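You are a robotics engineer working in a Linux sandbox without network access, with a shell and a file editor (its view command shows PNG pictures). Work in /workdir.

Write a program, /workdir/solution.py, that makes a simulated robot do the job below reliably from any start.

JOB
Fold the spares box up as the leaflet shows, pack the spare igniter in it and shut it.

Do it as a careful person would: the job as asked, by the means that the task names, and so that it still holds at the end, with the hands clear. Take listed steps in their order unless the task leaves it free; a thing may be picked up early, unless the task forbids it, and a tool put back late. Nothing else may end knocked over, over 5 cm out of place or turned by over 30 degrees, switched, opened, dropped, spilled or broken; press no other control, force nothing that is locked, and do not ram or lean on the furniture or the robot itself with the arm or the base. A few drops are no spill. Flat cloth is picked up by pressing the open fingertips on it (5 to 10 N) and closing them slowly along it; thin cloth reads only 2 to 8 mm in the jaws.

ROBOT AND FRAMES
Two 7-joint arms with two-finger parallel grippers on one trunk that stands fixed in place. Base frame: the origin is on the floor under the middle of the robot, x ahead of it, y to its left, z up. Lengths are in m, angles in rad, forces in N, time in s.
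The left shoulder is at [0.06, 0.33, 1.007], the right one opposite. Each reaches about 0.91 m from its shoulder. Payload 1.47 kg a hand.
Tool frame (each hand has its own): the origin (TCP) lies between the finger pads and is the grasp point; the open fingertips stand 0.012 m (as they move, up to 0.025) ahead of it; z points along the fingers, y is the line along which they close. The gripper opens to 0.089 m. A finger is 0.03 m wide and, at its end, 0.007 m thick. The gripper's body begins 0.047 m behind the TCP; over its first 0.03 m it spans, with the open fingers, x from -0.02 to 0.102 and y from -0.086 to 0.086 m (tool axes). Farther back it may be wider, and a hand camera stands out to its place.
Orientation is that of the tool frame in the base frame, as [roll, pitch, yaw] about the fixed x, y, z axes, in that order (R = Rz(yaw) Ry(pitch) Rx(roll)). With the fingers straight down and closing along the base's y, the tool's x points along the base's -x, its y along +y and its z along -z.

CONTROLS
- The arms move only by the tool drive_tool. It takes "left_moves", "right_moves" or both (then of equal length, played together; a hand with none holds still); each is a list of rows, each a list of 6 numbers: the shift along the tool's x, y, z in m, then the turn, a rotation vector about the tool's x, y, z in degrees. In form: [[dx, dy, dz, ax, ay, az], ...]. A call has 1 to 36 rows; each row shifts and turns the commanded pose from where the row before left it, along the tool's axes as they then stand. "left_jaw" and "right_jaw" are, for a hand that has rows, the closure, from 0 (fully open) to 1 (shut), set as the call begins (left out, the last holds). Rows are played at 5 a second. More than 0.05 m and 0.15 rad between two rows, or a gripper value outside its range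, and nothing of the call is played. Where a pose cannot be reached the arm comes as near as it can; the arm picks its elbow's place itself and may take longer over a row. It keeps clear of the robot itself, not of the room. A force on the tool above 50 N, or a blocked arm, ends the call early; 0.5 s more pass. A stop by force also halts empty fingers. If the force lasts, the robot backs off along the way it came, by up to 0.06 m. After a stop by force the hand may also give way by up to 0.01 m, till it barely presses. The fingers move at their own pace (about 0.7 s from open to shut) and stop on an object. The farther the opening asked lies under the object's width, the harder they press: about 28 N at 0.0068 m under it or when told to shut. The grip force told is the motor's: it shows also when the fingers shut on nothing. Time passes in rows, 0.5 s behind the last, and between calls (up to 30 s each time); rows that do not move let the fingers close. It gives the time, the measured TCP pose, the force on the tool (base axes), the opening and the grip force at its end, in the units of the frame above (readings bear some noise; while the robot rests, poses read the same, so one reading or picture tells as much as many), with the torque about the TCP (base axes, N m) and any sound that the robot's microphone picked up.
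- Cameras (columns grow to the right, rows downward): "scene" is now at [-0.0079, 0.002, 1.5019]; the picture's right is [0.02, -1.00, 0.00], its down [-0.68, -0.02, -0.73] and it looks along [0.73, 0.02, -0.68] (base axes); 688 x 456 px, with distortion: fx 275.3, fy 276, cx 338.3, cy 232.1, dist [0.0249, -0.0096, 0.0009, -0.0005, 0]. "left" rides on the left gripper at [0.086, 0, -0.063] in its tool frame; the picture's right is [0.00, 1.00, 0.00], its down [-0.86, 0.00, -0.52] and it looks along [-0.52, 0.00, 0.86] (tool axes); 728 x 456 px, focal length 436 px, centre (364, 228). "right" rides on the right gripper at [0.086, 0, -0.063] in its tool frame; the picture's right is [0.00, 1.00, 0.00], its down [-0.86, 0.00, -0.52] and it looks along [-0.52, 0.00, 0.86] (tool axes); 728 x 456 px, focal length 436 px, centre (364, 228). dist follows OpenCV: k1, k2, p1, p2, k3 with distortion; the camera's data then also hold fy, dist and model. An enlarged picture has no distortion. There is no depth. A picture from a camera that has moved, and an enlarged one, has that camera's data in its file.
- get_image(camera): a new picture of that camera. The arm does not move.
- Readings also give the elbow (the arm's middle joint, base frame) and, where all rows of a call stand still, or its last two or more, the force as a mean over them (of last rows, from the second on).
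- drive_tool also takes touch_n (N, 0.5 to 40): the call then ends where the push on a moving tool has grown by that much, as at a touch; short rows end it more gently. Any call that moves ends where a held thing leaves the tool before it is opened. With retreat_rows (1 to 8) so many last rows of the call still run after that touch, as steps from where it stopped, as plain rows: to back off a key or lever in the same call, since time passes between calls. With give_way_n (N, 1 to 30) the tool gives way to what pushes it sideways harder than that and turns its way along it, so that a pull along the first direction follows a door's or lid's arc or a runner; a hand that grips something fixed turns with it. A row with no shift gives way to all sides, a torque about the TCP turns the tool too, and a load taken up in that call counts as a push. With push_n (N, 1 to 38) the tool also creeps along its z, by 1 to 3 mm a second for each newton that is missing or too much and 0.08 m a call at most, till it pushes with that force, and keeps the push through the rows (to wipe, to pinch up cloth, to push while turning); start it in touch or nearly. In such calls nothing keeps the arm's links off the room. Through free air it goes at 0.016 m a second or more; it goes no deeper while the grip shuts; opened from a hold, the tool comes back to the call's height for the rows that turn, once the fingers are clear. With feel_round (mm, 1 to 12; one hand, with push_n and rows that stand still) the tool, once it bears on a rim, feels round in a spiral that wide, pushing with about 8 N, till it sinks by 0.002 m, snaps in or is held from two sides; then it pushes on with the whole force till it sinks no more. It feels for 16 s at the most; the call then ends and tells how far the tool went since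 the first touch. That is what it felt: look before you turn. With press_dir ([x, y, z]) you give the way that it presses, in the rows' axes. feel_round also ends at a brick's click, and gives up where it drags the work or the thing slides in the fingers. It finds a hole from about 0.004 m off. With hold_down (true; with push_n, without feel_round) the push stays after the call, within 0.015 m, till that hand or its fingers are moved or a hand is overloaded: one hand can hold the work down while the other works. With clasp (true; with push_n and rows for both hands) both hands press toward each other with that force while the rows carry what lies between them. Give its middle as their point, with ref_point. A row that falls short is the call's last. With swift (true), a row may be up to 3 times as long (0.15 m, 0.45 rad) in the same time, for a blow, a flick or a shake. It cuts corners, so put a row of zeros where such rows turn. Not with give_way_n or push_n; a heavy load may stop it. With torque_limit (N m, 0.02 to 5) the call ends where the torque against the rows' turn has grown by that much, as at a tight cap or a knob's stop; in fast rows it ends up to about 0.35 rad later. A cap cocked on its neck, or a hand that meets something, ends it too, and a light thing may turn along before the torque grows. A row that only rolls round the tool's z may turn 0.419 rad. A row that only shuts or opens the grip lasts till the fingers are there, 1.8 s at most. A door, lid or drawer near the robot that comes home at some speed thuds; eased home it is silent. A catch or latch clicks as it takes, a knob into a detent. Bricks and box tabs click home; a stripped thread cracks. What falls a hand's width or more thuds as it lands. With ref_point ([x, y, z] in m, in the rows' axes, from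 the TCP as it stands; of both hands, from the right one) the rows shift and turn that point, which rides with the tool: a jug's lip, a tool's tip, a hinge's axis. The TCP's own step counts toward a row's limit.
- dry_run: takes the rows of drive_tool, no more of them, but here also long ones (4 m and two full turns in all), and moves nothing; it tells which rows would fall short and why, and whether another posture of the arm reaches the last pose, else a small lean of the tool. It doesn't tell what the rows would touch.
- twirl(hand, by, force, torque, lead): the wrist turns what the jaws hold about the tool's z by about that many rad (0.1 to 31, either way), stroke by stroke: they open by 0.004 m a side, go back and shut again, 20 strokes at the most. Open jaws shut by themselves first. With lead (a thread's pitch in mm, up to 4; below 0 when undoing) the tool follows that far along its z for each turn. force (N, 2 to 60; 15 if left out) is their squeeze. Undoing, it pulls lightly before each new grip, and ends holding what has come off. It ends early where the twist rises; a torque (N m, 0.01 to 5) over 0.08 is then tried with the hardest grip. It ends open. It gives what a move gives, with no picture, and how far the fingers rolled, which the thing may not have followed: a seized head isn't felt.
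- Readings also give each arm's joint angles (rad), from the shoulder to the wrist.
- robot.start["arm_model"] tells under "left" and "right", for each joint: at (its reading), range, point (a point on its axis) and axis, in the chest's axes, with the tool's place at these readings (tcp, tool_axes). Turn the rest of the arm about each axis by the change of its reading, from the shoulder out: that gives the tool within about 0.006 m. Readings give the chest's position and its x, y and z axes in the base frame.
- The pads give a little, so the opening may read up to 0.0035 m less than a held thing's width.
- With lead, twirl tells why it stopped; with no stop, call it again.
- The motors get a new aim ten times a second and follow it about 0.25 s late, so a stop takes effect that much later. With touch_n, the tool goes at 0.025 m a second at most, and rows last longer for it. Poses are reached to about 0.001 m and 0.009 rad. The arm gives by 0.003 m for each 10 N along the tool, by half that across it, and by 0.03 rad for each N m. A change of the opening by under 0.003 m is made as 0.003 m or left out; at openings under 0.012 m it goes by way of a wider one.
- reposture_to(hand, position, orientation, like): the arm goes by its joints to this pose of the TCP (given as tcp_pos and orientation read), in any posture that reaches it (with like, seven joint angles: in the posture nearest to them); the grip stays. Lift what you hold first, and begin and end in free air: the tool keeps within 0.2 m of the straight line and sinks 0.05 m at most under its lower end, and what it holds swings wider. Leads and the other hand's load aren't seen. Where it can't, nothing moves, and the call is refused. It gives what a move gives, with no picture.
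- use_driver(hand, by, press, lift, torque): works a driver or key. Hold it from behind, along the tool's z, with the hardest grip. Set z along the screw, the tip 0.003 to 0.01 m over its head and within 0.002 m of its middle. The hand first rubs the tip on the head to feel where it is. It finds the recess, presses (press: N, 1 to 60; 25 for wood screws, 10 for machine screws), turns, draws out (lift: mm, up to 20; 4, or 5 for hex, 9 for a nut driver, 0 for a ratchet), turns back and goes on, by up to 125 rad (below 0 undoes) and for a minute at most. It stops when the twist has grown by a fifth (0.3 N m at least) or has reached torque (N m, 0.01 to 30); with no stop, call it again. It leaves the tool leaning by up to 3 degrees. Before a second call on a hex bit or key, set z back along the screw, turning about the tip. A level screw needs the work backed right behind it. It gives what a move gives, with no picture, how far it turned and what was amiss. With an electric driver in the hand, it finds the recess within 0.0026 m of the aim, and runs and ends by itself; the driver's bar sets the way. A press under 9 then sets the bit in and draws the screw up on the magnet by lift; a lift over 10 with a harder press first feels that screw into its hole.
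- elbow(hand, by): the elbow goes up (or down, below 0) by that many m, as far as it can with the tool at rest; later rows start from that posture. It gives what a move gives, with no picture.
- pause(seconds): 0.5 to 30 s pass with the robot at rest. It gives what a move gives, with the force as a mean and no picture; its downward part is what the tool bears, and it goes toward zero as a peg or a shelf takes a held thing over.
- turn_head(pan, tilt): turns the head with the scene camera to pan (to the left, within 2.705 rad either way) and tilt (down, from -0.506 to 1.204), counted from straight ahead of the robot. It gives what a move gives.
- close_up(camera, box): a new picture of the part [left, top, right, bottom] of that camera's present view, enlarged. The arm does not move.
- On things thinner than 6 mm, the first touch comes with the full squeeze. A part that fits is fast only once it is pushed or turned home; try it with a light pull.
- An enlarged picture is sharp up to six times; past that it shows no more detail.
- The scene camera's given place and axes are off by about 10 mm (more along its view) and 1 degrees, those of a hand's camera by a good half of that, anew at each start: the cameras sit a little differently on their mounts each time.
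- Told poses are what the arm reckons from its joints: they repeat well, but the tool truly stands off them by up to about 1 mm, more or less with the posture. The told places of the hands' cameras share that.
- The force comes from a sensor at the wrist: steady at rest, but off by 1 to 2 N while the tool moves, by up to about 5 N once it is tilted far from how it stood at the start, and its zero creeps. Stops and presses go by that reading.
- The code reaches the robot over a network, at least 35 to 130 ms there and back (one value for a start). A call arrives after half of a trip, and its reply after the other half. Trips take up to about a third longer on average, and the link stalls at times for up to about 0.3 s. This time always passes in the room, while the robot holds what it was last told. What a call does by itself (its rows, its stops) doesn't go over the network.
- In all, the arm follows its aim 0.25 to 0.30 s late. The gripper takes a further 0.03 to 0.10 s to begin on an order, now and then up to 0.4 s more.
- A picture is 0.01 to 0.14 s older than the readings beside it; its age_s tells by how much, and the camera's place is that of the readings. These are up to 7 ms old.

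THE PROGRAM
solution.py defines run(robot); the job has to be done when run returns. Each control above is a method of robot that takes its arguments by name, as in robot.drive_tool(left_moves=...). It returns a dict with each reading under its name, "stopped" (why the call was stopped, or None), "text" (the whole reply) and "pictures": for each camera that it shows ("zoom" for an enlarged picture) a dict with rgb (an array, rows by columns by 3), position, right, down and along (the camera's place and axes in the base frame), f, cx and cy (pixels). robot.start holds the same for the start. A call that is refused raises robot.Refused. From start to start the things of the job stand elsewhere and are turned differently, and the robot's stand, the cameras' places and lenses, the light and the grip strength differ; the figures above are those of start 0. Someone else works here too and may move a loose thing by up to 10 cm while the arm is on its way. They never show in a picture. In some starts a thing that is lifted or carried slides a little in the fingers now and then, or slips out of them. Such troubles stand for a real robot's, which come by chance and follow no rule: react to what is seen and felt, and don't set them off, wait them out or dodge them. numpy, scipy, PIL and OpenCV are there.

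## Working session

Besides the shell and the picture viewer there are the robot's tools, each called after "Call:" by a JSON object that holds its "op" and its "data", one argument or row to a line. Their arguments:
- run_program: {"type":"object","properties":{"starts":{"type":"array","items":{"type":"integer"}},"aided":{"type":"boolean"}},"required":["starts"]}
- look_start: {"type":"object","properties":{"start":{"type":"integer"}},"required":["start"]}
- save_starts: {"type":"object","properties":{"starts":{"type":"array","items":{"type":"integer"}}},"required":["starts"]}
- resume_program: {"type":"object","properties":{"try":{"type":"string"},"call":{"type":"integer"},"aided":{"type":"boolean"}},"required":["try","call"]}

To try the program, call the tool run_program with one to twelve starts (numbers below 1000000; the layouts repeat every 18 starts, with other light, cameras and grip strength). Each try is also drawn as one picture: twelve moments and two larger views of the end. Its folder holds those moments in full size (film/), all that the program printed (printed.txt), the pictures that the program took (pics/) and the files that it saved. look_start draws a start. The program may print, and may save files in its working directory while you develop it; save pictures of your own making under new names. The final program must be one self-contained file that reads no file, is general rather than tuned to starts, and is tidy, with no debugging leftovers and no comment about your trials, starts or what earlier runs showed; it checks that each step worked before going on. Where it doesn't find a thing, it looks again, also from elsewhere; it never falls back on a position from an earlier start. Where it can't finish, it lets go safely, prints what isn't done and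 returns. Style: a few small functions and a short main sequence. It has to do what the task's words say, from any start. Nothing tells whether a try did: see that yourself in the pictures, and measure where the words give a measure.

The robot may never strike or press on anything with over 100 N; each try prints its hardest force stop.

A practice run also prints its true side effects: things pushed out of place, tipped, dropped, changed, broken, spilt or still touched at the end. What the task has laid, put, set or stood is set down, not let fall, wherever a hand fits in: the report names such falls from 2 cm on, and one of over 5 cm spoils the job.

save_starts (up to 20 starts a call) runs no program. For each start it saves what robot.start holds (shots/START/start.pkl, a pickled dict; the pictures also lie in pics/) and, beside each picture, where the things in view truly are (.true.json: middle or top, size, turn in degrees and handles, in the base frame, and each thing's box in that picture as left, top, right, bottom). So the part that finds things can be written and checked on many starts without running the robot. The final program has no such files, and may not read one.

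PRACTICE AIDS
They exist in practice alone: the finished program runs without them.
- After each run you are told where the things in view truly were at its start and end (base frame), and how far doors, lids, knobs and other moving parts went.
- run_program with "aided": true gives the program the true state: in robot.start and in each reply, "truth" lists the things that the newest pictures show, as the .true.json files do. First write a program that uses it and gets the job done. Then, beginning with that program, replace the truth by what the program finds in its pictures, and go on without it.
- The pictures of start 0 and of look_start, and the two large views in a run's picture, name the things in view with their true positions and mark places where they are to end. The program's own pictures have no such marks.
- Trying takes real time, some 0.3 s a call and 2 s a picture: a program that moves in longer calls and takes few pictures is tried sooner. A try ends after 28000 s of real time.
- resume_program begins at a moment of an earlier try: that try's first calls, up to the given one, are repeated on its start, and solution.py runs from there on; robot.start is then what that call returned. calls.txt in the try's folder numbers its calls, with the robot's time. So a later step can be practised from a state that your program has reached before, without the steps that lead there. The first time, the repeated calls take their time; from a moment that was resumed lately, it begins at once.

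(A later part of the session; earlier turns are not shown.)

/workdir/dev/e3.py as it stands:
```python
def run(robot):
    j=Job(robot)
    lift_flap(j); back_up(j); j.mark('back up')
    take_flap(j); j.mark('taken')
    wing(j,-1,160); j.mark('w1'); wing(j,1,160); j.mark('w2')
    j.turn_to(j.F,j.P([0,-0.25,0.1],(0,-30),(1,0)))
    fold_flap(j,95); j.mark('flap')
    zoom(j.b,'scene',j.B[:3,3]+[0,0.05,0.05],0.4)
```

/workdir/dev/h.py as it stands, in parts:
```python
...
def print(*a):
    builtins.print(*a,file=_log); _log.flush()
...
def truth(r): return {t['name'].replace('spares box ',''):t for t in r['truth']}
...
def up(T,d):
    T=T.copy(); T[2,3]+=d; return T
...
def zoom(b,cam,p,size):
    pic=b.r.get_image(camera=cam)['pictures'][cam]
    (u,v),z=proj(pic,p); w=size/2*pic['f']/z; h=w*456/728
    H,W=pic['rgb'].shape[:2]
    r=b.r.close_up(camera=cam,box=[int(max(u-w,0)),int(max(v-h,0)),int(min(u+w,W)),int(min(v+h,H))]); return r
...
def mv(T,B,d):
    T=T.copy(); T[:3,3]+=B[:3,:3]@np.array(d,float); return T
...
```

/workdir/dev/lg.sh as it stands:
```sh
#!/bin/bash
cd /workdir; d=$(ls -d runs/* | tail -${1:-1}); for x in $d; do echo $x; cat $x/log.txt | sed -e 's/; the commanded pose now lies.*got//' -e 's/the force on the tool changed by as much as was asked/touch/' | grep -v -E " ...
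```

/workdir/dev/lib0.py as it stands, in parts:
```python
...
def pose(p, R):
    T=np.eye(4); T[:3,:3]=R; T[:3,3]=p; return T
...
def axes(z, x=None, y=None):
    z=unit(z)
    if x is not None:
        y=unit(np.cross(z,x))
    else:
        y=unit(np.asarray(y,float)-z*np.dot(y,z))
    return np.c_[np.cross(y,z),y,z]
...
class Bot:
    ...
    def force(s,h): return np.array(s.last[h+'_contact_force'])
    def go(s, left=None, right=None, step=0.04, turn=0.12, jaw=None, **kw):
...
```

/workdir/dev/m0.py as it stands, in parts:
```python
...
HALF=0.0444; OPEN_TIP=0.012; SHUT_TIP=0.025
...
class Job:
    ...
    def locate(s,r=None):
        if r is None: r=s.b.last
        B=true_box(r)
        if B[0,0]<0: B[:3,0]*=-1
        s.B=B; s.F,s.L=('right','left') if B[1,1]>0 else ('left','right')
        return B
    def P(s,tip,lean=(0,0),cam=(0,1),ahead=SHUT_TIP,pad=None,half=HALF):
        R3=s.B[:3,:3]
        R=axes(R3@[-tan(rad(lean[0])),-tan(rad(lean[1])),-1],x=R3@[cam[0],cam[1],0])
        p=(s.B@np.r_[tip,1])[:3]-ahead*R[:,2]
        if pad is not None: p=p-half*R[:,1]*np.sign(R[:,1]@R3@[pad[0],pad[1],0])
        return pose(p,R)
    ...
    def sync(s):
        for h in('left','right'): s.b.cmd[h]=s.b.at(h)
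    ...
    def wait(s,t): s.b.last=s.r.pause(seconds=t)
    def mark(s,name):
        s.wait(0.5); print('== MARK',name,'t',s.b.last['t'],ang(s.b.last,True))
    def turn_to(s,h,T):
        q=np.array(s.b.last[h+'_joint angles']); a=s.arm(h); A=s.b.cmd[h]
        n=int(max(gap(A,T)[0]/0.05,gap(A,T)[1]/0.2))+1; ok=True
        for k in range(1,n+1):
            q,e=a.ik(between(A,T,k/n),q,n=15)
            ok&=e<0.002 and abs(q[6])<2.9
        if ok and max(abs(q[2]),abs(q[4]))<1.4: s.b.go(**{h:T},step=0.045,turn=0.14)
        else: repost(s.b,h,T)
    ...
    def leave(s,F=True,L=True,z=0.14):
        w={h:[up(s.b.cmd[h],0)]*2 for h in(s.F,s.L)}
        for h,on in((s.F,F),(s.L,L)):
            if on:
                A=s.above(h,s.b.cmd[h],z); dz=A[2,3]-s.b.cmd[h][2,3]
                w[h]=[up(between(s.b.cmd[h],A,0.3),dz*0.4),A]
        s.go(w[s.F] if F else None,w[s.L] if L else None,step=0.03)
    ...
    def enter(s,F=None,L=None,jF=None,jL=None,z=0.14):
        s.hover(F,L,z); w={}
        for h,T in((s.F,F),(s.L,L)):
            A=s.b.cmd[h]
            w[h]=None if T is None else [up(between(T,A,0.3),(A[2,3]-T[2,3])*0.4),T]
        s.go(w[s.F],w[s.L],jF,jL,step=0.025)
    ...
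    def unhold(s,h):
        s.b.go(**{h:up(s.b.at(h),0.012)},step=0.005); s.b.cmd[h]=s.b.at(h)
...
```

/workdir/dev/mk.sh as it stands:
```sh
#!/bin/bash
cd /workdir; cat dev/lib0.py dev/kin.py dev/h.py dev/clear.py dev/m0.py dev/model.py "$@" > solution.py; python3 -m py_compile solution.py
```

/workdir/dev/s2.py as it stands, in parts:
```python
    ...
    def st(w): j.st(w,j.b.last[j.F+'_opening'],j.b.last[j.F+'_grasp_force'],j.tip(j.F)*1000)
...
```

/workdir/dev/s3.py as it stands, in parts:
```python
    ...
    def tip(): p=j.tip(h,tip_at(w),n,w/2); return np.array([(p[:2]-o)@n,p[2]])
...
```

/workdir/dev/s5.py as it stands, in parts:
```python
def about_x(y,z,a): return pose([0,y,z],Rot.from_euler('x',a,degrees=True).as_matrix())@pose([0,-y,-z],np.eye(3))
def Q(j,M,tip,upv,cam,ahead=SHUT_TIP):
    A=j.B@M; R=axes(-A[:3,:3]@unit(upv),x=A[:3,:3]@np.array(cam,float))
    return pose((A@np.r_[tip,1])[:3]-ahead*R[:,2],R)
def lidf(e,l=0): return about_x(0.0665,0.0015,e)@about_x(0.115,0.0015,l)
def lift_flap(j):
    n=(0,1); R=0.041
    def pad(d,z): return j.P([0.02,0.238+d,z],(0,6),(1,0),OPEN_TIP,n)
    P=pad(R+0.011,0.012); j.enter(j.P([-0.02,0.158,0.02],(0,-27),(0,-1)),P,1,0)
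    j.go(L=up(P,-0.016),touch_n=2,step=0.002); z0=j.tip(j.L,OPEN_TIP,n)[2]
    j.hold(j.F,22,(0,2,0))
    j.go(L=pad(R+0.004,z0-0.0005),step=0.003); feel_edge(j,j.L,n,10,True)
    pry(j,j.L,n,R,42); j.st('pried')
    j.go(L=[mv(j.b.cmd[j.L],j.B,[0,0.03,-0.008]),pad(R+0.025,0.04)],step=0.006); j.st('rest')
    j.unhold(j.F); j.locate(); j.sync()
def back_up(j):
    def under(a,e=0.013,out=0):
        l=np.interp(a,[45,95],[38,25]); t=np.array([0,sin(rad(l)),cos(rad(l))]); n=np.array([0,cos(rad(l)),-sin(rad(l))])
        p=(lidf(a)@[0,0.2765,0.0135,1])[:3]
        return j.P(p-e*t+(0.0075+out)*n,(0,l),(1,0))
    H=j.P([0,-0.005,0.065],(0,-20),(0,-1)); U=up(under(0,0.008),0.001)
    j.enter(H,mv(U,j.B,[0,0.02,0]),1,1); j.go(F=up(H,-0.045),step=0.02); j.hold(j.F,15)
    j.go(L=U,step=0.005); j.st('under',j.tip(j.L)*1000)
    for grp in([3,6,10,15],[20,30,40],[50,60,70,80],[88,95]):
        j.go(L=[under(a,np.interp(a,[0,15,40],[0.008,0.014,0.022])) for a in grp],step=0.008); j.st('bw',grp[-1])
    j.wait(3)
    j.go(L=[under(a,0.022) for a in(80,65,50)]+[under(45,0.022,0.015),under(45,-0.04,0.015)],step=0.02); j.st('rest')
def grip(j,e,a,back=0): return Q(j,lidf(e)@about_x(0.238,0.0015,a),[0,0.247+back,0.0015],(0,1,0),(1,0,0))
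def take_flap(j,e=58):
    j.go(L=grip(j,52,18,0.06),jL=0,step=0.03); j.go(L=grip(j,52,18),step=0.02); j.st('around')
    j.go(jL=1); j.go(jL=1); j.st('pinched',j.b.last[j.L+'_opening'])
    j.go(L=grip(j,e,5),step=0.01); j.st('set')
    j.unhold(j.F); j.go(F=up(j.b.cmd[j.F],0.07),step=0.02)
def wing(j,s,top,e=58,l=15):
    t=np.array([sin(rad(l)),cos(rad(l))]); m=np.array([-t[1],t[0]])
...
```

Call:
{"op": "resume_program", "data": {
  "try": "029_start8",
  "call": 198,
  "aided": true
}}

```text
start 8: the program ran to its end; ended at 570 s after 74 calls; force stops 0; side effects: none; picture: runs/033_start8/film.png
truly, at the start (base frame, m): spares box middle [0.561, 0.11, 0.741], turned 14.0 degrees; spare igniter middle [0.523, -0.232, 0.756], turned -156.0 degrees; spares box inside top [0.56, 0.111, 0.743], turned 14.0 degrees; spares box back wall middle [0.539, 0.198, 0.741], turned to -0.0 degrees (shut 90.0, open 0.0); spares box left back ear middle [0.432, 0.171, 0.741], turned to 0.0 degrees (shut 90.0, open 0.0); spares box lid middle [0.519, 0.281, 0.741], turned to -0.0 degrees (shut 90.0, open 0.0); spares box left lid wing middle [0.421, 0.26, 0.741], turned to 0.0 degrees (shut 90.0, open 0.0); spares box left side middle [0.453, 0.083, 0.741], turned to 0.0 degrees (shut 90.0, open 0.0); spares box lid flap middle [0.499, 0.36, 0.741], turned to 0.0 degrees (shut 90.0, open 0.0); spares box right back ear middle [0.646, 0.224, 0.741], turned to 0.0 degrees (shut 90.0, open 0.0); spares box right lid wing middle [0.615, 0.308, 0.741], turned to 0.0 degrees (shut 90.0, open 0.0); spares box right side middle [0.668, 0.136, 0.741], turned to 0.0 degrees (shut 90.0, open 0.0); spares box front wall middle [0.582, 0.022, 0.741],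 turned to -0.0 degrees (shut 90.0, open 0.0); spares box left front ear middle [0.475, -0.006, 0.741], turned to -0.0 degrees (shut 90.0, open 0.0); spares box wall top middle [0.589, -0.005, 0.741], turned to -0.0 degrees (shut 90.0, open 0.0); spares box inner wall middle [0.595, -0.031, 0.741], turned to 0.0 degrees (shut 90.0, open 0.0)
truly, at the end (base frame, m): spares box middle [0.483, 0.041, 0.741], turned 0.0 degrees; spare igniter middle [0.523, -0.232, 0.756], turned -156.0 degrees; spares box inside top [0.483, 0.043, 0.743], turned 0.0 degrees; spares box lid flap middle [0.483, 0.288, 0.793], turned to 20.9 degrees (shut 90.0, open 0.0); spares box lid middle [0.483, 0.214, 0.762], turned to 15.8 degrees (shut 90.0, open 0.0); spares box wall top middle [0.483, -0.023, 0.79], turned to 87.0 degrees (shut 90.0, open 0.0); spares box left back ear middle [0.423, 0.106, 0.766], turned to 86.8 degrees (shut 90.0, open 0.0); spares box right back ear middle [0.543, 0.106, 0.766], turned to 86.2 degrees (shut 90.0, open 0.0); spares box front wall middle [0.483, -0.026, 0.766], turned to 89.4 degrees (shut 90.0, open 0.0); spares box left lid wing middle [0.383, 0.217, 0.763], turned to 0.2 degrees (shut 90.0, open 0.0); spares box right lid wing middle [0.583, 0.217, 0.763], turned to 0.2 degrees (shut 90.0, open 0.0); spares box back wall middle [0.483, 0.132, 0.742], turned to 2.1 degrees (shut 90.0, open 0.0); spares box inner wall middle [0.483, -0.019, 0.766], turned to 92.2 degrees (shut 90.0, open 0.0); spares box left front ear middle [0.425, -0.022, 0.766], turned to 89.6 degrees (shut 90.0, open 0.0); spares box left side middle [0.396, 0.041, 0.766], turned to 89.0 degrees (shut 90.0, open 0.0); spares box right side middle [0.57, 0.041, 0.766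], turned to 89.0 degrees (shut 90.0, open 0.0)
truly, parts that move: spares box back wall turns from 90 (shut) to 0 (open) degrees: -0 at the start, -0.1 to 11.7 on the way, 2.1 at the end; spares box left back ear turns from 90 (shut) to 0 (open) degrees: 0 at the start, 0 to 86.9 on the way, 86.8 at the end; spares box lid turns from 90 (shut) to 0 (open) degrees: -0 at the start, -0.1 to 32.6 on the way, 15.8 at the end; spares box left lid wing turns from 90 (shut) to 0 (open) degrees: 0 at the start, 0 to 0.2 on the way, 0.2 at the end; spares box left side turns from 90 (shut) to 0 (open) degrees: 0 at the start, 0 to 89.1 on the way, 89 at the end; spares box lid flap turns from 90 (shut) to 0 (open) degrees: 0 at the start, 0 to 49.1 on the way, 20.9 at the end; spares box right back ear turns from 90 (shut) to 0 (open) degrees: 0 at the start, 0 to 86.3 on the way, 86.2 at the end; spares box right lid wing turns from 90 (shut) to 0 (open) degrees: 0 at the start, 0 to 0.2 on the way, 0.2 at the end
```

```bash
cd /workdir && dev/lg.sh | cut -c1-200 | grep -v ': touch$'
```

```text
runs/033_start8
hold 4 [-0.8 -3.  20.5] [-21.  158.2   8.8]
   CLEAR 4 mm part 4 way 1
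   CLEAR 2 mm part 4 way 1
   CLEAR 0 mm part 4 way 1
   CLEAR -3 mm part 5 way 8
pried | fF [-1.2 -4.2 20.9] fL [-0.1  9.7  4.1] | rbe=86 lbe=87 lfe=90 RS=89 LS=89 flap=49 FW=89 WT=87 IW=92 | [0.484, 0.042, 0.742] 0.0 0
rest | fF [-1.1 -3.5 20.8] fL [ 0.4  0.9 -0.1] | flap=21 | [0.484, 0.042, 0.742] 0.0 0
hold 3 [-1.5 -0.4 13.6] [-0.5 -5.1  6.9]
under [  0.2 277.1   4.2] | fF [-1.2 -0.5 13.8] fL [0.6 2.1 1.1] |  | [0.483, 0.042, 0.741] 0.0 0
bw 15 | fF [-1.3 -0.7 14.1] fL [-0.1  3.5  0.8] | BW=5 LID=7 flap=35 | [0.483, 0.042, 0.741] 0.0 0
bw 40 | fF [-1.2 -0.4 13.7] fL [1.6 2.4 0.8] | BW=12 LID=33 flap=37 | [0.484, 0.042, 0.741] 0.0 0
bw 80 | fF [-1.4 -0.5 14.1] fL [0.3 0.6 0. ] | BW=2 LID=16 flap=21 | [0.484, 0.041, 0.741] 0.0 0
bw 95 | fF [-1.2 -0.3 13.3] fL [0.3 0.4 0.2] |  | [0.484, 0.041, 0.741] 0.0 0
rest | fF [-0.9 -0.4 13.3] fL [0.3 0.1 0.2] |  | [0.484, 0.042, 0.741] 0.0 0
== MARK back up t 466.8 BW=2 LID=16 rbe=86 lbe=87 lfe=90 rw=0 lw=0 RS=89 LS=89 flap=21 FW=89 WT=87 IW=92 | [0.484, 0.042, 0.741] 0.0 0
around | fF [-1.4 -0.6 14.2] fL [0.3 0.3 0.2] |  | [0.484, 0.042, 0.741] 0.0 0
pinched 0.0 | fF [-1.3 -0.4 13.7] fL [0.1 0.7 0.1] |  | [0.484, 0.042, 0.741] 0.0 0
set | fF [-1.2 -0.5 14.1] fL [0.1 0.4 0.2] |  | [0.484, 0.042, 0.741] 0.0 0
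== MARK taken t 477.3 BW=2 LID=16 rbe=86 lbe=87 lfe=90 rw=0 lw=0 RS=89 LS=89 flap=21 FW=89 WT=87 IW=92 | [0.483, 0.041, 0.741] 0.0 0
repost right [ 0.3  0.3  0.6  2.6 -0.4 -0.6  1.3]
beside | fF [-0.5 -0.4 -0.6] fL [0.  0.4 0.2] |  | [0.483, 0.041, 0.741] 0.0 0
wing 15 | fF [-0.4 -0.3 -0.7] fL [ 0.1  0.4 -0.1] |  | [0.483, 0.041, 0.741] 0.0 0
wing 60 | fF [-0.2 -0.5 -0.7] fL [0.3 0.7 0. ] |  | [0.483, 0.041, 0.741] 0.0 0
wing 125 | fF [-0.3 -0.4 -0.8] fL [0.3 0.6 0.1] |  | [0.483, 0.041, 0.741] 0.0 0
wing 160 | fF [-0.4 -0.4 -0.6] fL [0.1 0.6 0. ] |  | [0.483, 0.041, 0.741] 0.0 0
held | fF [-0.3 -0.5 -0.6] fL [0.1 0.6 0.3] |  | [0.483, 0.041, 0.741] 0.0 0
released | fF [-0.7 -0.6 -0.5] fL [0.5 0.5 0. ] |  | [0.483, 0.041, 0.741] 0.0 0
== MARK w1 t 510.1 BW=2 LID=16 rbe=86 lbe=87 lfe=90 rw=0 lw=0 RS=89 LS=89 flap=21 FW=89 WT=87 IW=92 | [0.483, 0.041, 0.741] 0.0 0
repost right [ 0.2  1.   0.4  1.   0.7  1.2 -0. ]
beside | fF [-0.9 -1.1 -0.8] fL [ 0.1  0.6 -0.1] |  | [0.483, 0.041, 0.741] 0.0 0
wing 15 | fF [-1.1 -0.9 -0.8] fL [0.1 0.9 0. ] |  | [0.483, 0.041, 0.741] 0.0 0
wing 60 | fF [-0.8 -0.8 -0.5] fL [ 0.3  0.9 -0.1] |  | [0.483, 0.041, 0.741] 0.0 0
wing 125 | fF [-1.1 -1.1 -0.8] fL [ 0.1  1.1 -0.1] |  | [0.483, 0.041, 0.741] 0.0 0
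wing 160 | fF [-1.2 -1.  -0.8] fL [ 0.   0.9 -0.1] |  | [0.483, 0.041, 0.741] 0.0 0
held | fF [-1.  -0.8 -0.7] fL [ 0.2  0.8 -0.2] |  | [0.483, 0.041, 0.741] 0.0 0
released | fF [-0.9 -1.  -0.7] fL [ 0.2  0.8 -0.1] |  | [0.483, 0.041, 0.741] 0.0 0
== MARK w2 t 542.5 BW=2 LID=16 rbe=86 lbe=87 lfe=90 rw=0 lw=0 RS=89 LS=89 flap=21 FW=89 WT=87 IW=92 | [0.483, 0.041, 0.741] 0.0 0
flap 40 | fF [ 0.2 -0.4 -0.4] fL [ 0.2  1.  -0.1] |  | [0.483, 0.041, 0.741] 0.0 0
flap 80 | fF [-0.2 -0.4 -0.9] fL [ 0.3  1.  -0.3] |  | [0.483, 0.041, 0.741] 0.0 0
flap 95 | fF [ 0.1 -0.3 -1. ] fL [ 0.1  0.7 -0.4] |  | [0.483, 0.041, 0.741] 0.0 0
free | fF [-0.  -0.5 -0.7] fL [ 0.3  1.  -0.4] |  | [0.483, 0.041, 0.741] 0.0 0
== MARK flap t 569.4 BW=2 LID=16 rbe=86 lbe=87 lfe=90 rw=0 lw=0 RS=89 LS=89 flap=21 FW=89 WT=87 IW=92 | [0.483, 0.041, 0.741] 0.0 0
```

```bash
cd /workdir
python3 - <<'E'
s=open('dev/s5.py').read()
a=s.index('def lift_flap'); b=s.index('def grip')
s=s[:a]+'''def back_up(j):
    def G(a,z=0.02): return Q(j,about_x(0.0665,0.0015,-a),[0,-0.0635,z],(0,0,1),(1,0,0))
    j.leave(L=False); j.turn_to(j.F,j.P([0,-0.3,0.12],(0,-20),(1,0)))
    j.enter(L=G(0,0.07),jL=0.6); j.go(L=G(0),step=0.02); j.go(jL=1); j.go(jL=1); j.st('pinch',j.b.last[j.L+'_opening'])
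    for grp in([10,20,30],[40,50,60],[70,80,86]):
        j.go(L=[G(a) for a in grp],step=0.02,turn=0.1); j.st('tip',grp[-1])
    j.wait(10)
    j.go(L=[G(a) for a in range(80,-1,-10)],step=0.03,turn=0.1); j.st('back')
    j.go(jL=0.6); j.go(L=G(0,0.07),step=0.02); j.st('free'); j.locate(); j.sync()
'''+s[b:]
s=s.replace("""    j.go(L=grip(j,52,18,0.06),jL=0,step=0.03); j.go(L=grip(j,52,18),step=0.02); j.st('around')""","""    assert truth(j.b.last)['back wall']['now']>35
    j.go(L=[up(j.b.cmd[j.L],0.15),up(grip(j,50,0,0.07),0.05),grip(j,50,0,0.06)],jL=0,step=0.04); j.go(L=grip(j,50,0),step=0.02); j.st('around')""")
s=s.replace("""    j.go(L=grip(j,e,5),step=0.01); j.st('set')
    j.unhold(j.F); j.go(F=up(j.b.cmd[j.F],0.07),step=0.02)
""","""    assert j.b.last[j.L+'_opening']>0.001
    j.go(L=grip(j,e,0),step=0.01); j.st('set')
""").replace('e=58','e=55')
open('dev/s5.py','w').write(s)
E
sed -i 's/lift_flap(j); //' dev/e3.py; dev/mk.sh dev/s1.py dev/s2.py dev/s3.py dev/s5.py dev/e3.py
```

```text
(no output)
```

Call:
{"op": "resume_program", "data": {
  "try": "029_start8",
  "call": 198,
  "aided": true
}}

```text
start 8: the program ran to its end; ended at 536 s after 51 calls; force stops 0; side effects: none; picture: runs/034_start8/film.png
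truly, at the start (base frame, m): spares box middle [0.561, 0.11, 0.741], turned 14.0 degrees; spare igniter middle [0.523, -0.232, 0.756], turned -156.0 degrees; spares box inside top [0.56, 0.111, 0.743], turned 14.0 degrees; spares box back wall middle [0.539, 0.198, 0.741], turned to -0.0 degrees (shut 90.0, open 0.0); spares box left back ear middle [0.432, 0.171, 0.741], turned to 0.0 degrees (shut 90.0, open 0.0); spares box lid middle [0.519, 0.281, 0.741], turned to -0.0 degrees (shut 90.0, open 0.0); spares box left lid wing middle [0.421, 0.26, 0.741], turned to 0.0 degrees (shut 90.0, open 0.0); spares box left side middle [0.453, 0.083, 0.741], turned to 0.0 degrees (shut 90.0, open 0.0); spares box lid flap middle [0.499, 0.36, 0.741], turned to 0.0 degrees (shut 90.0, open 0.0); spares box right back ear middle [0.646, 0.224, 0.741], turned to 0.0 degrees (shut 90.0, open 0.0); spares box right lid wing middle [0.615, 0.308, 0.741], turned to 0.0 degrees (shut 90.0, open 0.0); spares box right side middle [0.668, 0.136, 0.741], turned to 0.0 degrees (shut 90.0, open 0.0); spares box front wall middle [0.582, 0.022, 0.741], turned to -0.0 degrees (shut 90.0, open 0.0); spares box left front ear middle [0.475, -0.006, 0.741], turned to -0.0 degrees (shut 90.0, open 0.0); spares box wall top middle [0.589, -0.005, 0.741], turned to -0.0 degrees (shut 90.0, open 0.0); spares box inner wall middle [0.595, -0.031, 0.741], turned to 0.0 degrees (shut 90.0, open 0.0)
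truly, at the end (base frame, m): spares box middle [0.483, 0.038, 0.741], turned 0.0 degrees; spare igniter middle [0.523, -0.232, 0.756], turned -156.0 degrees; spares box inside top [0.483, 0.04, 0.743], turned 0.0 degrees; spares box lid flap middle [0.483, 0.227, 0.877], turned to 55.4 degrees (shut 90.0, open 0.0); spares box lid middle [0.483, 0.185, 0.816], turned to 0.6 degrees (shut 90.0, open 0.0); spares box right lid wing middle [0.565, 0.175, 0.831], turned to 89.8 degrees (shut 90.0, open 0.0); spares box left lid wing middle [0.402, 0.175, 0.831], turned to 92.5 degrees (shut 90.0, open 0.0); spares box wall top middle [0.484, -0.026, 0.79], turned to 87.1 degrees (shut 90.0, open 0.0); spares box back wall middle [0.483, 0.122, 0.758], turned to 42.3 degrees (shut 90.0, open 0.0); spares box front wall middle [0.484, -0.029, 0.766], turned to 89.4 degrees (shut 90.0, open 0.0); spares box right back ear middle [0.543, 0.103, 0.766], turned to 86.0 degrees (shut 90.0, open 0.0); spares box left back ear middle [0.423, 0.103, 0.766], turned to 86.2 degrees (shut 90.0, open 0.0); spares box inner wall middle [0.484, -0.022, 0.766], turned to 92.0 degrees (shut 90.0, open 0.0); spares box left front ear middle [0.426, -0.026, 0.766], turned to 89.6 degrees (shut 90.0, open 0.0); spares box right side middle [0.57, 0.038, 0.766], turned to 89.0 degrees (shut 90.0, open 0.0); spares box left side middle [0.397, 0.037, 0.766], turned to 89.0 degrees (shut 90.0, open 0.0)
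truly, parts that move: spares box back wall turns from 90 (shut) to 0 (open) degrees: -0 at the start, -0.1 to 84.9 on the way, 42.3 at the end; spares box left back ear turns from 90 (shut) to 0 (open) degrees: 0 at the start, 0 to 89.2 on the way, 86.2 at the end; spares box lid turns from 90 (shut) to 0 (open) degrees: -0 at the start, -0.4 to 5.2 on the way, 0.6 at the end; spares box left lid wing turns from 90 (shut) to 0 (open) degrees: 0 at the start, 0 to 154.8 on the way, 92.5 at the end; spares box left side turns from 90 (shut) to 0 (open) degrees: 0 at the start, 0 to 89.1 on the way, 89 at the end; spares box lid flap turns from 90 (shut) to 0 (open) degrees: 0 at the start, 0 to 94.9 on the way, 55.4 at the end; spares box right back ear turns from 90 (shut) to 0 (open) degrees: 0 at the start, 0 to 89.2 on the way, 86 at the end; spares box right lid wing turns from 90 (shut) to 0 (open) degrees: 0 at the start, 0 to 150.5 on the way, 89.8 at the end
```

```bash
cd /workdir && dev/lg.sh | cut -c1-200 | grep -v ': touch$'
```

```text
runs/034_start8
pinch 0.0096 | fF [ 0.2  0.2 -0.7] fL [1.  0.1 2.8] | rbe=86 lbe=87 RS=89 LS=89 FW=90 WT=88 IW=93 | [0.485, 0.043, 0.742] 0.0 0
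tip 30 | fF [ 0.1  0.1 -0.5] fL [0.9 0.9 2. ] | BW=23 LID=5 | [0.484, 0.054, 0.776] 0.0 28
tip 60 | fF [ 0.   0.  -0.3] fL [ 0.6 -0.5  3.2] | BW=56 LID=2 | [0.484, 0.078, 0.8] 0.0 58
tip 86 | fF [ 0.3  0.2 -0.5] fL [ 0.9 -0.9  4.2] | BW=85 LID=0 rbe=89 lbe=89 | [0.483, 0.106, 0.808] 0.0 85
back | fF [ 0.3 -0.1 -0.5] fL [0.8 0.3 1.2] | BW=39 rbe=86 lbe=86 | [0.484, 0.043, 0.742] 0.0 0
free | fF [ 0.2  0.1 -0.4] fL [ 0.4  1.1 -0.2] |  | [0.484, 0.043, 0.741] 0.0 0
== MARK back up t 435.3 BW=39 LID=0 rbe=86 lbe=86 rw=0 lw=0 RS=89 LS=89 flap=0 FW=89 WT=87 IW=92 | [0.484, 0.043, 0.741] 0.0 0
around | fF [ 0.   0.2 -0.6] fL [0.4 0.5 0. ] |  | [0.484, 0.043, 0.741] 0.0 0
pinched 0.0027 | fF [ 0.   0.2 -0.8] fL [0.3 0.4 0.2] | BW=47 flap=2 | [0.484, 0.036, 0.741] 0.0 0
set | fF [ 0.2  0.3 -0.6] fL [0.3 0.5 0. ] | BW=51 LID=2 | [0.486, 0.034, 0.742] 0.0 0
== MARK taken t 444.3 BW=51 LID=2 rbe=86 lbe=86 rw=0 lw=0 RS=89 LS=89 flap=2 FW=89 WT=87 IW=92 | [0.486, 0.034, 0.742] 0.0 0
repost right [ 0.2  0.3  0.7  2.6 -0.3 -0.5  1.2]
beside | fF [-0.2 -0.1 -0.6] fL [0.4 0.5 0. ] |  | [0.486, 0.034, 0.742] 0.0 0
wing 15 | fF [-2.9  1.7 -0.8] fL [ 2.8 -1.5  0.6] | BW=48 lw=8 | [0.49, 0.03, 0.744] 1.0 2
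wing 60 | fF [-4.6  0.8  0.1] fL [ 4.8 -0.8 -0.7] | lw=50 | [0.494, 0.032, 0.744] 2.0 1
wing 125 | fF [-3.  -1.8  2.4] fL [ 3.8  1.6 -1.3] | LID=4 lw=115 | [0.492, 0.035, 0.743] 1.0 1
wing 160 | fF [-2.2 -1.3  2.9] fL [ 2.5  1.7 -1.2] | lw=152 | [0.49, 0.035, 0.743] 1.0 1
held | fF [-1.6 -1.8  1.5] fL [ 1.5  1.8 -1.3] | lw=155 | [0.488, 0.034, 0.743] 1.0 1
released | fF [-0.3 -0.7 -0.6] fL [0.2 0.7 0. ] | BW=50 lw=92 | [0.487, 0.034, 0.743] 1.0 1
== MARK w1 t 476.3 BW=50 LID=3 rbe=86 lbe=86 rw=0 lw=92 RS=89 LS=89 flap=2 FW=89 WT=87 IW=92 | [0.487, 0.034, 0.743] 1.0 1
repost right [0.3 1.1 0.3 0.9 0.6 1.2 0.1]
beside | fF [-0.9 -1.1 -0.8] fL [ 0.5  0.4 -0.1] |  | [0.487, 0.034, 0.743] 1.0 1
wing 15 | fF [ 3.3 -0.3 -3.4] fL [-4.  -0.2  2. ] | BW=47 LID=0 rw=8 flap=5 | [0.483, 0.027, 0.745] 0.0 2
wing 60 | fF [ 3.4 -0.4 -1.2] fL [-4.2  0.6  0.1] | rw=53 | [0.48, 0.026, 0.745] 0.0 2
wing 125 | fF [ 2.9 -1.5 -0.9] fL [-3.3  1.6 -0.5] | BW=50 LID=2 rw=115 flap=3 | [0.482, 0.033, 0.742] 0.0 0
wing 160 | fF [ 1.5 -3.5  0.3] fL [-2.1  2.9 -0.7] | rw=149 | [0.484, 0.036, 0.741] 1.0 0
held | fF [ 1.6 -2.8 -0.1] fL [-1.8  2.3 -0.5] |  | [0.484, 0.036, 0.741] 1.0 0
released | fF [-0.8 -1.1 -0.9] fL [0.6 0.6 0.3] | rw=90 | [0.487, 0.035, 0.742] 0.0 0
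== MARK w2 t 508.6 BW=50 LID=3 rbe=86 lbe=86 rw=90 lw=92 RS=89 LS=89 flap=2 FW=89 WT=87 IW=92 | [0.487, 0.035, 0.742] 0.0 0
flap 40 | fF [-0.3 -0.4 -1.1] fL [0.2 1.  0.8] | BW=48 LID=5 flap=40 | [0.485, 0.037, 0.742] 0.0 0
flap 80 | fF [-0.1 -0.4 -0.9] fL [-0.4  0.8  0.6] | flap=80 | [0.484, 0.041, 0.742] 0.0 0
flap 95 | fF [-0.2 -0.4 -1.2] fL [-0.3  0.9  0.7] | BW=50 flap=95 | [0.483, 0.042, 0.742] 0.0 0
free | fF [-0.3 -0.2 -0.8] fL [ 0.2  1.1 -0.3] | BW=42 LID=1 flap=55 | [0.483, 0.038, 0.741] 0.0 0
== MARK flap t 536.0 BW=42 LID=1 rbe=86 lbe=86 rw=90 lw=92 RS=89 LS=89 flap=55 FW=89 WT=87 IW=92 | [0.483, 0.038, 0.741] 0.0 0
```

```bash
cd /workdir
cat > dev/s6.py <<'E'
def pack(j):
    j.wait(0.5); j.b.last=j.r.get_image(camera='scene'); t=truth(j.b.last)['spare igniter']; print(t)
    a=rad(t['yaw']); x=np.array([cos(a),sin(a),0]); x*=np.sign(x[0]); h='right'
    R=axes([0,0,-1],x=x); G=pose(np.r_[t['centre'][:2],0.74+0.008+0.023],R)
    j.go(L=up(j.b.cmd[j.L],0.08),step=0.03); j.turn_to(j.L,j.P([0,0.3,0.24],(0,10),(1,0)))
    j.turn_to(h,up(G,0.1)); j.b.go(right=G,jaw={h:0.15},step=0.025); f0=j.b.force(h)
    j.b.go(right=G,jaw={h:1}); j.b.go(right=G); j.b.go(right=up(G,0.09),step=0.02); j.wait(1)
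    print('weight',j.b.force(h)-f0,j.b.last[h+'_opening'])
    D=j.P([0,0.0,0.003+0.008+0.0],(0,0),(1,0),0.023)
    j.b.go(right=[up(D,0.09),up(D,0.008)],step=0.025); j.b.go(right=up(D,-0.003),touch_n=2,step=0.002)
    j.b.go(right=j.b.cmd[h],jaw={h:0.35}); j.b.go(right=up(D,0.1),step=0.02); j.st('packed',truth(j.b.last).get('spare igniter',{}).get('centre')); j.locate(); j.sync()
def lid_pt(bw,lid,r,out):
    A=rad(bw); D=rad(bw+lid)
    return np.array([0,0.0665+0.0485*cos(A)+r*cos(D)+out*sin(D),0.0015+0.0485*sin(A)+r*sin(D)-out*cos(D)])
def flap_tip(phi,a):
    return np.array([0,0.0665-0.123*cos(rad(phi))-0.041*cos(rad(a-phi)),0.05+0.123*sin(rad(phi))-0.041*sin(rad(a-phi))])
def shut(j):
    def front(bw,lid,r,l,out=0): return j.P(lid_pt(bw,lid,r,0.0015+out+0.0035*abs(sin(rad(180-bw-lid-l)))),(0,l),(1,0),OPEN_TIP,(0,-1),HALF+0.0035)
    def bite(phi):
        l=phi+np.degrees(np.arcsin((0.013*cos(rad(phi))+0.002)/0.092))
        return j.P([0,0.0688,0.037],(0,l),(1,0),OPEN_TIP,(0,1))
    def corner(y,z,l): return j.P([0,y-0.015*cos(rad(l)),z-0.015*sin(rad(l))],(0,-l),(0,-1))
    S=corner(-0.069,0.035,35)
    j.turn_to(j.F,mv(S,j.B,[0,-0.03,0.08])); j.go(F=[mv(S,j.B,[0,-0.02,0]),S],jF=1,step=0.02)
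    A=front(38,0,0.112,50,0.01); j.turn_to(j.L,mv(A,j.B,[0,0.05,0.03])); j.go(L=A,jL=0,step=0.02); j.st('behind')
    for grp in([(50,0,.112,50),(60,1,.111,50),(70,2,.11,50)],[(80,3,.108,50),(90,5,.105,50)],[(90,15,.098,51),(90,25,.092,52)],[(90,35,.086,52)]):
        j.go(L=[front(*g) for g in grp],step=0.008); j.st(grp[-1])
    for grp in([45],[40,35],[30,24]):
        j.go(L=[bite(p) for p in grp],step=0.005,turn=0.05); j.st('phi',grp[-1])
    def push(a,phi=24,dy=0): p=flap_tip(phi,a); return corner(p[1]-0.0015+0.002+dy,p[2]-0.008,15)
    j.go(F=[mv(S,j.B,[0,-0.03,0]),push(55,dy=-0.015)],step=0.015)
    for grp in([55,65,75],[85,95]):
        j.go(F=[push(a) for a in grp],step=0.003); j.st('flap',grp[-1],j.tip(j.F)*1000)
    zoom(j.b,'scene',j.B[:3,3]+[0,0,0.03],0.3)
    for grp in([20],[16],[12]):
        j.go(L=[bite(p) for p in grp],step=0.003,turn=0.03); j.st('phi',grp[-1])
    j.go(F=mv(j.b.cmd[j.F],j.B,[0,-0.06,0.03]),step=0.015); j.st('F away')
    for p in(8,4,1,-1,-3):
        j.go(L=bite(p),step=0.003,turn=0.03); j.st('phi',p)
    j.wait(12); j.st('held')
    for d in(0.004,0.006,0.02):
        j.go(L=mv(j.b.cmd[j.L],j.B,[0,0.3*d,d]),step=0.003); j.st('lift',d)
    j.go(L=up(j.b.cmd[j.L],0.08),step=0.02); j.st('free')
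E
cat > dev/e3.py <<'E'
def run(robot):
    j=Job(robot)
    pack(j); j.mark('packed')
    shut(j); j.mark('shut')
    zoom(j.b,'scene',j.B[:3,3]+[0,0,0.03],0.3)
    j.wait(25); j.mark('later')
E
dev/mk.sh dev/s1.py dev/s2.py dev/s5.py dev/s6.py dev/e3.py; tail -1 runs/034_start8/calls.txt
```

```text
249 536.1 s close_up
```

Call:
{"op": "resume_program", "data": {
  "try": "034_start8",
  "call": 249,
  "aided": true
}}

```text
start 8: the program crashed; ended at 537 s after 2 calls; force stops 0; side effects: none; picture: runs/035_start8/film.png
truly, at the start (base frame, m): spares box middle [0.561, 0.11, 0.741], turned 14.0 degrees; spare igniter middle [0.523, -0.232, 0.756], turned -156.0 degrees; spares box inside top [0.56, 0.111, 0.743], turned 14.0 degrees; spares box back wall middle [0.539, 0.198, 0.741], turned to -0.0 degrees (shut 90.0, open 0.0); spares box left back ear middle [0.432, 0.171, 0.741], turned to 0.0 degrees (shut 90.0, open 0.0); spares box lid middle [0.519, 0.281, 0.741], turned to -0.0 degrees (shut 90.0, open 0.0); spares box left lid wing middle [0.421, 0.26, 0.741], turned to 0.0 degrees (shut 90.0, open 0.0); spares box left side middle [0.453, 0.083, 0.741], turned to 0.0 degrees (shut 90.0, open 0.0); spares box lid flap middle [0.499, 0.36, 0.741], turned to 0.0 degrees (shut 90.0, open 0.0); spares box right back ear middle [0.646, 0.224, 0.741], turned to 0.0 degrees (shut 90.0, open 0.0); spares box right lid wing middle [0.615, 0.308, 0.741], turned to 0.0 degrees (shut 90.0, open 0.0); spares box right side middle [0.668, 0.136, 0.741], turned to 0.0 degrees (shut 90.0, open 0.0); spares box front wall middle [0.582, 0.022, 0.741], turned to -0.0 degrees (shut 90.0, open 0.0); spares box left front ear middle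 [0.475, -0.006, 0.741], turned to -0.0 degrees (shut 90.0, open 0.0); spares box wall top middle [0.589, -0.005, 0.741], turned to -0.0 degrees (shut 90.0, open 0.0); spares box inner wall middle [0.595, -0.031, 0.741], turned to 0.0 degrees (shut 90.0, open 0.0)
truly, at the end (base frame, m): spares box middle [0.483, 0.038, 0.741], turned 0.0 degrees; spare igniter middle [0.523, -0.232, 0.756], turned -156.0 degrees; spares box inside top [0.483, 0.04, 0.743], turned 0.0 degrees; spares box lid flap middle [0.483, 0.227, 0.877], turned to 55.4 degrees (shut 90.0, open 0.0); spares box lid middle [0.483, 0.185, 0.816], turned to 0.6 degrees (shut 90.0, open 0.0); spares box right lid wing middle [0.565, 0.175, 0.831], turned to 89.8 degrees (shut 90.0, open 0.0); spares box left lid wing middle [0.402, 0.175, 0.831], turned to 92.5 degrees (shut 90.0, open 0.0); spares box wall top middle [0.484, -0.026, 0.79], turned to 87.1 degrees (shut 90.0, open 0.0); spares box back wall middle [0.483, 0.122, 0.758], turned to 42.3 degrees (shut 90.0, open 0.0); spares box front wall middle [0.484, -0.029, 0.766], turned to 89.4 degrees (shut 90.0, open 0.0); spares box right back ear middle [0.543, 0.103, 0.766], turned to 86.0 degrees (shut 90.0, open 0.0); spares box left back ear middle [0.423, 0.103, 0.766], turned to 86.2 degrees (shut 90.0, open 0.0); spares box inner wall middle [0.484, -0.022, 0.766], turned to 92.0 degrees (shut 90.0, open 0.0); spares box left front ear middle [0.426, -0.026, 0.766], turned to 89.6 degrees (shut 90.0, open 0.0); spares box right side middle [0.57, 0.038, 0.766], turned to 89.0 degrees (shut 90.0, open 0.0); spares box left side middle [0.397, 0.037, 0.766], turned to 89.0 degrees (shut 90.0, open 0.0)
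truly, parts that move: spares box back wall turns from 90 (shut) to 0 (open) degrees: -0 at the start, -0.1 to 84.9 on the way, 42.3 at the end; spares box left back ear turns from 90 (shut) to 0 (open) degrees: 0 at the start, 0 to 89.2 on the way, 86.2 at the end; spares box lid turns from 90 (shut) to 0 (open) degrees: -0 at the start, -0.4 to 5.2 on the way, 0.6 at the end; spares box left lid wing turns from 90 (shut) to 0 (open) degrees: 0 at the start, 0 to 154.8 on the way, 92.5 at the end; spares box left side turns from 90 (shut) to 0 (open) degrees: 0 at the start, 0 to 89.1 on the way, 89 at the end; spares box lid flap turns from 90 (shut) to 0 (open) degrees: 0 at the start, 0 to 94.9 on the way, 55.4 at the end; spares box right back ear turns from 90 (shut) to 0 (open) degrees: 0 at the start, 0 to 89.2 on the way, 86 at the end; spares box right lid wing turns from 90 (shut) to 0 (open) degrees: 0 at the start, 0 to 150.5 on the way, 89.8 at the end
Traceback (most recent call last):
  File "solution.py", line 466, in run
    pack(j); j.mark('packed')
    ~~~~^^^
  File "solution.py", line 425, in pack
    j.go(L=up(j.b.cmd[j.L],0.08),step=0.03); j.turn_to(j.L,j.P([0,0.3,0.24],(0,10),(1,0)))
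    ~~~~^^^^^^^^^^^^^^^^^^^^^^^^^^^^^^^^^^^
  File "solution.py", line 201, in go
    r=s.b.go(left=w['left'],right=w['right'],jaw=jaw,**kw)
  File "solution.py", line 161, in go_checked
    s.jaw=getattr(s,'jaw',{h:float(np.clip(1-s.last[h+'_opening']/0.0887,0,1)) for h in('left','right')}); s.jaw.update(jaw or {})
                                             ~~~~~~^^^^^^^^^^^^^^
KeyError: 'left_opening'
```

```bash
cd /workdir && dev/lg.sh | cut -c1-250 | grep -v ': touch$'
```

```text
runs/035_start8
{'name': 'spare igniter', 'centre': [0.523, -0.232, 0.756], 'size': [0.132, 0.044, 0.033], 'yaw': -156.0, 'tilt': 0, 'foot_top_z': [0.74, 0.773]}
    j.go(L=up(j.b.cmd[j.L],0.08),step=0.03); j.turn_to(j.L,j.P([0,0.3,0.24],(0,10),(1,0)))
    ~~~~^^^^^^^^^^^^^^^^^^^^^^^^^^^^^^^^^^^
  File "solution.py", line 201, in go
    r=s.b.go(left=w['left'],right=w['right'],jaw=jaw,**kw)
  File "solution.py", line 161, in go_checked
    s.jaw=getattr(s,'jaw',{h:float(np.clip(1-s.last[h+'_opening']/0.0887,0,1)) for h in('left','right')}); s.jaw.update(jaw or {})
                                             ~~~~~~^^^^^^^^^^^^^^
KeyError: 'left_opening'
```

```bash
cd /workdir && sed -i "s/j.b.last=j.r.get_image(camera='scene'); t=truth(j.b.last)\['spare igniter'\]; print(t)/t=truth(j.r.get_image(camera='scene'))['spare igniter']/" dev/s6.py && dev/mk.sh dev/s1.py dev/s2.py dev/s5.py dev/s6.py dev/e3.py
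```

```text
(no output)
```

Call:
{"op": "resume_program", "data": {
  "try": "034_start8",
  "call": 249,
  "aided": true
}}

```text
start 8: the program ran to its end; ended at 647 s after 50 calls; force stops 0; side effects: spares flap is still touched; picture: runs/036_start8/film.png
truly, at the start (base frame, m): spares box middle [0.561, 0.11, 0.741], turned 14.0 degrees; spare igniter middle [0.523, -0.232, 0.756], turned -156.0 degrees; spares box inside top [0.56, 0.111, 0.743], turned 14.0 degrees; spares box back wall middle [0.539, 0.198, 0.741], turned to -0.0 degrees (shut 90.0, open 0.0); spares box left back ear middle [0.432, 0.171, 0.741], turned to 0.0 degrees (shut 90.0, open 0.0); spares box lid middle [0.519, 0.281, 0.741], turned to -0.0 degrees (shut 90.0, open 0.0); spares box left lid wing middle [0.421, 0.26, 0.741], turned to 0.0 degrees (shut 90.0, open 0.0); spares box left side middle [0.453, 0.083, 0.741], turned to 0.0 degrees (shut 90.0, open 0.0); spares box lid flap middle [0.499, 0.36, 0.741], turned to 0.0 degrees (shut 90.0, open 0.0); spares box right back ear middle [0.646, 0.224, 0.741], turned to 0.0 degrees (shut 90.0, open 0.0); spares box right lid wing middle [0.615, 0.308, 0.741], turned to 0.0 degrees (shut 90.0, open 0.0); spares box right side middle [0.668, 0.136, 0.741], turned to 0.0 degrees (shut 90.0, open 0.0); spares box front wall middle [0.582, 0.022, 0.741], turned to -0.0 degrees (shut 90.0, open 0.0); spares box left front ear middle [0.475, -0.006, 0.741], turned to -0.0 degrees (shut 90.0, open 0.0); spares box wall top middle [0.589, -0.005, 0.741], turned to -0.0 degrees (shut 90.0, open 0.0); spares box inner wall middle [0.595, -0.031, 0.741], turned to 0.0 degrees (shut 90.0, open 0.0)
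truly, at the end (base frame, m): spares box middle [0.485, 0.032, 0.741], turned 0.0 degrees; spare igniter middle [0.485, 0.032, 0.759], turned -180.0 degrees; spares box inside top [0.485, 0.034, 0.743], turned 0.0 degrees; spares box lid flap middle [0.485, 0.029, 0.893], turned to 36.3 degrees (shut 90.0, open 0.0); spares box lid middle [0.485, 0.083, 0.836], turned to 58.0 degrees (shut 90.0, open 0.0); spares box wall top middle [0.485, -0.031, 0.79], turned to 87.1 degrees (shut 90.0, open 0.0); spares box front wall middle [0.485, -0.034, 0.766], turned to 89.4 degrees (shut 90.0, open 0.0); spares box inner wall middle [0.485, -0.027, 0.766], turned to 92.0 degrees (shut 90.0, open 0.0); spares box left lid wing middle [0.403, 0.066, 0.828], turned to 91.7 degrees (shut 90.0, open 0.0); spares box right lid wing middle [0.567, 0.067, 0.828], turned to 89.3 degrees (shut 90.0, open 0.0); spares box left front ear middle [0.428, -0.031, 0.766], turned to 89.6 degrees (shut 90.0, open 0.0); spares box back wall middle [0.485, 0.109, 0.764], turned to 66.8 degrees (shut 90.0, open 0.0); spares box left back ear middle [0.425, 0.096, 0.766], turned to 87.7 degrees (shut 90.0, open 0.0); spares box right back ear middle [0.545, 0.097, 0.766], turned to 87.7 degrees (shut 90.0, open 0.0); spares box left side middle [0.398, 0.032, 0.766], turned to 89.0 degrees (shut 90.0, open 0.0); spares box right side middle [0.572, 0.033, 0.766], turned to 89.0 degrees (shut 90.0, open 0.0)
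truly, parts that move: spares box back wall turns from 90 (shut) to 0 (open) degrees: -0 at the start, -0 to 90.5 on the way, 66.8 at the end; spares box left back ear turns from 90 (shut) to 0 (open) degrees: 0 at the start, 0 to 90.1 on the way, 87.7 at the end; spares box lid turns from 90 (shut) to 0 (open) degrees: -0 at the start, -0 to 87.9 on the way, 58 at the end; spares box left lid wing turns from 90 (shut) to 0 (open) degrees: 0 at the start, 0 to 92.5 on the way, 91.7 at the end; spares box left side turns from 90 (shut) to 0 (open) degrees: 0 at the start, 0 to 89 on the way, 89 at the end; spares box lid flap turns from 90 (shut) to 0 (open) degrees: 0 at the start, 0 to 78.8 on the way, 36.3 at the end; spares box right back ear turns from 90 (shut) to 0 (open) degrees: 0 at the start, 0 to 90.1 on the way, 87.7 at the end; spares box right lid wing turns from 90 (shut) to 0 (open) degrees: 0 at the start, 0 to 89.8 on the way, 89.3 at the end
```

```bash
cd /workdir && dev/lg.sh | cut -c1-250 | grep -v ': touch$'
```

```text
runs/036_start8
weight [ 0.   0.2 -1.4] 0.044
packed [0.484, 0.038, 0.759] | fF [ 0.6 -0.  -0.9] fL [ 0.4  0.9 -0.1] | BW=42 rbe=86 lbe=86 lfe=90 rw=90 lw=92 RS=89 LS=89 flap=55 FW=89 WT=87 IW=92 | [0.483, 0.038, 0.741] 0.0 0
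== MARK packed t 560.3 BW=42 LID=1 rbe=86 lbe=86 lfe=90 rw=90 lw=92 RS=89 LS=89 flap=55 FW=89 WT=87 IW=92 | [0.483, 0.038, 0.741] 0.0 0
behind | fF [-0.2 -0.5 -0.8] fL [0.6 0.4 0.3] |  | [0.483, 0.038, 0.741] 0.0 0
(70, 2, 0.11, 50) | fF [-0.3 -0.5 -0.5] fL [0.6 0.7 0. ] | BW=69 LID=4 rbe=88 lbe=88 | [0.484, 0.037, 0.742] 0.0 0
(90, 5, 0.105, 50) | fF [-0.2 -0.5 -0.8] fL [0.7 1.2 0.6] | BW=88 LID=6 rbe=90 lbe=90 | [0.483, 0.037, 0.741] 0.0 0
(90, 25, 0.092, 52) | fF [ 0.2 -1.4 -0.9] fL [0.1 1.5 1.6] | BW=90 LID=23 | [0.483, 0.037, 0.741] 0.0 0
(90, 35, 0.086, 52) | fF [-0.1 -0.7 -0.7] fL [0.3 1.3 1.9] | LID=33 | [0.483, 0.037, 0.741] 0.0 0
phi 45 | fF [-0.3 -0.3 -0.6] fL [0.1 1.  2. ] | LID=42 | [0.483, 0.037, 0.741] 0.0 0
phi 35 | fF [-0.  -1.9 -0.5] fL [-0.2  2.1  0.9] | LID=51 | [0.483, 0.036, 0.741] 0.0 0
phi 24 | fF [ 0.1 -1.6 -0.7] fL [-0.1  2.1  1.3] | LID=63 | [0.483, 0.037, 0.741] 0.0 0
flap 75 [ -1.  -85.6  54.8] | fF [ 1.2 -1.7 -0.6] fL [0.3 2.3 2.3] | flap=65 | [0.483, 0.036, 0.741] 0.0 0
flap 95 [ -0.9 -74.1  48.7] | fF [ 1.1 -3.8 -0.7] fL [-0.4  2.7  3.7] | BW=84 LID=69 flap=79 | [0.483, 0.036, 0.741] 0.0 0
phi 20 | fF [ 1.4 -5.  -0.5] fL [-4.1  6.7 11. ] | flap=77 | [0.483, 0.036, 0.741] 0.0 0
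phi 16 | fF [ 1.5 -7.8 -0.6] fL [-6.1  8.5 17.3] | flap=74 | [0.484, 0.036, 0.741] 0.0 0
phi 12 | fF [  1.8 -10.9  -0.4] fL [-8.2 11.5 22.6] | LID=71 flap=71 | [0.484, 0.036, 0.741] 0.0 0
F away | fF [ 0.4 -0.1 -0.6] fL [0.4 1.5 1. ] | BW=90 LID=76 flap=44 | [0.484, 0.033, 0.741] 0.0 0
phi 8 | fF [ 0.4 -0.1 -0.6] fL [0.5 0.8 1.1] | LID=79 | [0.485, 0.032, 0.741] 0.0 0
phi 4 | fF [ 0.6 -0.2 -0.5] fL [0.4 1.6 1.8] | LID=84 | [0.485, 0.032, 0.741] 0.0 0
phi 1 | fF [ 0.5 -0.2 -0.7] fL [0.5 0.6 5.1] | flap=37 | [0.485, 0.032, 0.741] 0.0 0
phi -1 | fF [ 0.6 -0.1 -0.4] fL [-0.7 -0.2  7.1] | LID=86 flap=32 | [0.485, 0.032, 0.741] 0.0 0
phi -3 | fF [ 0.6 -0.3 -0.5] fL [-1.2  0.   9.2] | flap=24 | [0.485, 0.032, 0.741] 0.0 0
held | fF [ 0.4 -0.1 -0.6] fL [-0.4 -0.1  7.9] | LID=88 flap=17 | [0.485, 0.032, 0.741] 0.0 0
lift 0.004 | fF [ 0.5  0.1 -0.7] fL [0.7 0.5 4.3] | flap=19 | [0.485, 0.032, 0.741] 0.0 0
lift 0.006 | fF [ 0.6  0.1 -0.7] fL [0.9 0.1 1. ] | LID=86 flap=33 | [0.485, 0.032, 0.741] 0.0 0
lift 0.02 | fF [ 0.5  0.1 -0.7] fL [0.2 1.1 0.4] | BW=86 LID=76 | [0.485, 0.032, 0.741] 0.0 0
free | fF [ 0.4 -0.2 -0.8] fL [ 0.3  0.9 -0.1] | BW=67 LID=58 rbe=88 lbe=88 flap=36 | [0.485, 0.032, 0.741] 0.0 0
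== MARK shut t 619.8 BW=67 LID=58 rbe=88 lbe=88 lfe=90 rw=89 lw=92 LS=89 flap=36 FW=89 WT=87 IW=92 | [0.485, 0.032, 0.741] 0.0 0
== MARK later t 646.5 BW=67 LID=58 rbe=88 lbe=88 lfe=90 rw=89 lw=92 RS=89 LS=89 flap=36 FW=89 WT=87 IW=92 | [0.485, 0.032, 0.741] 0.0 0
```

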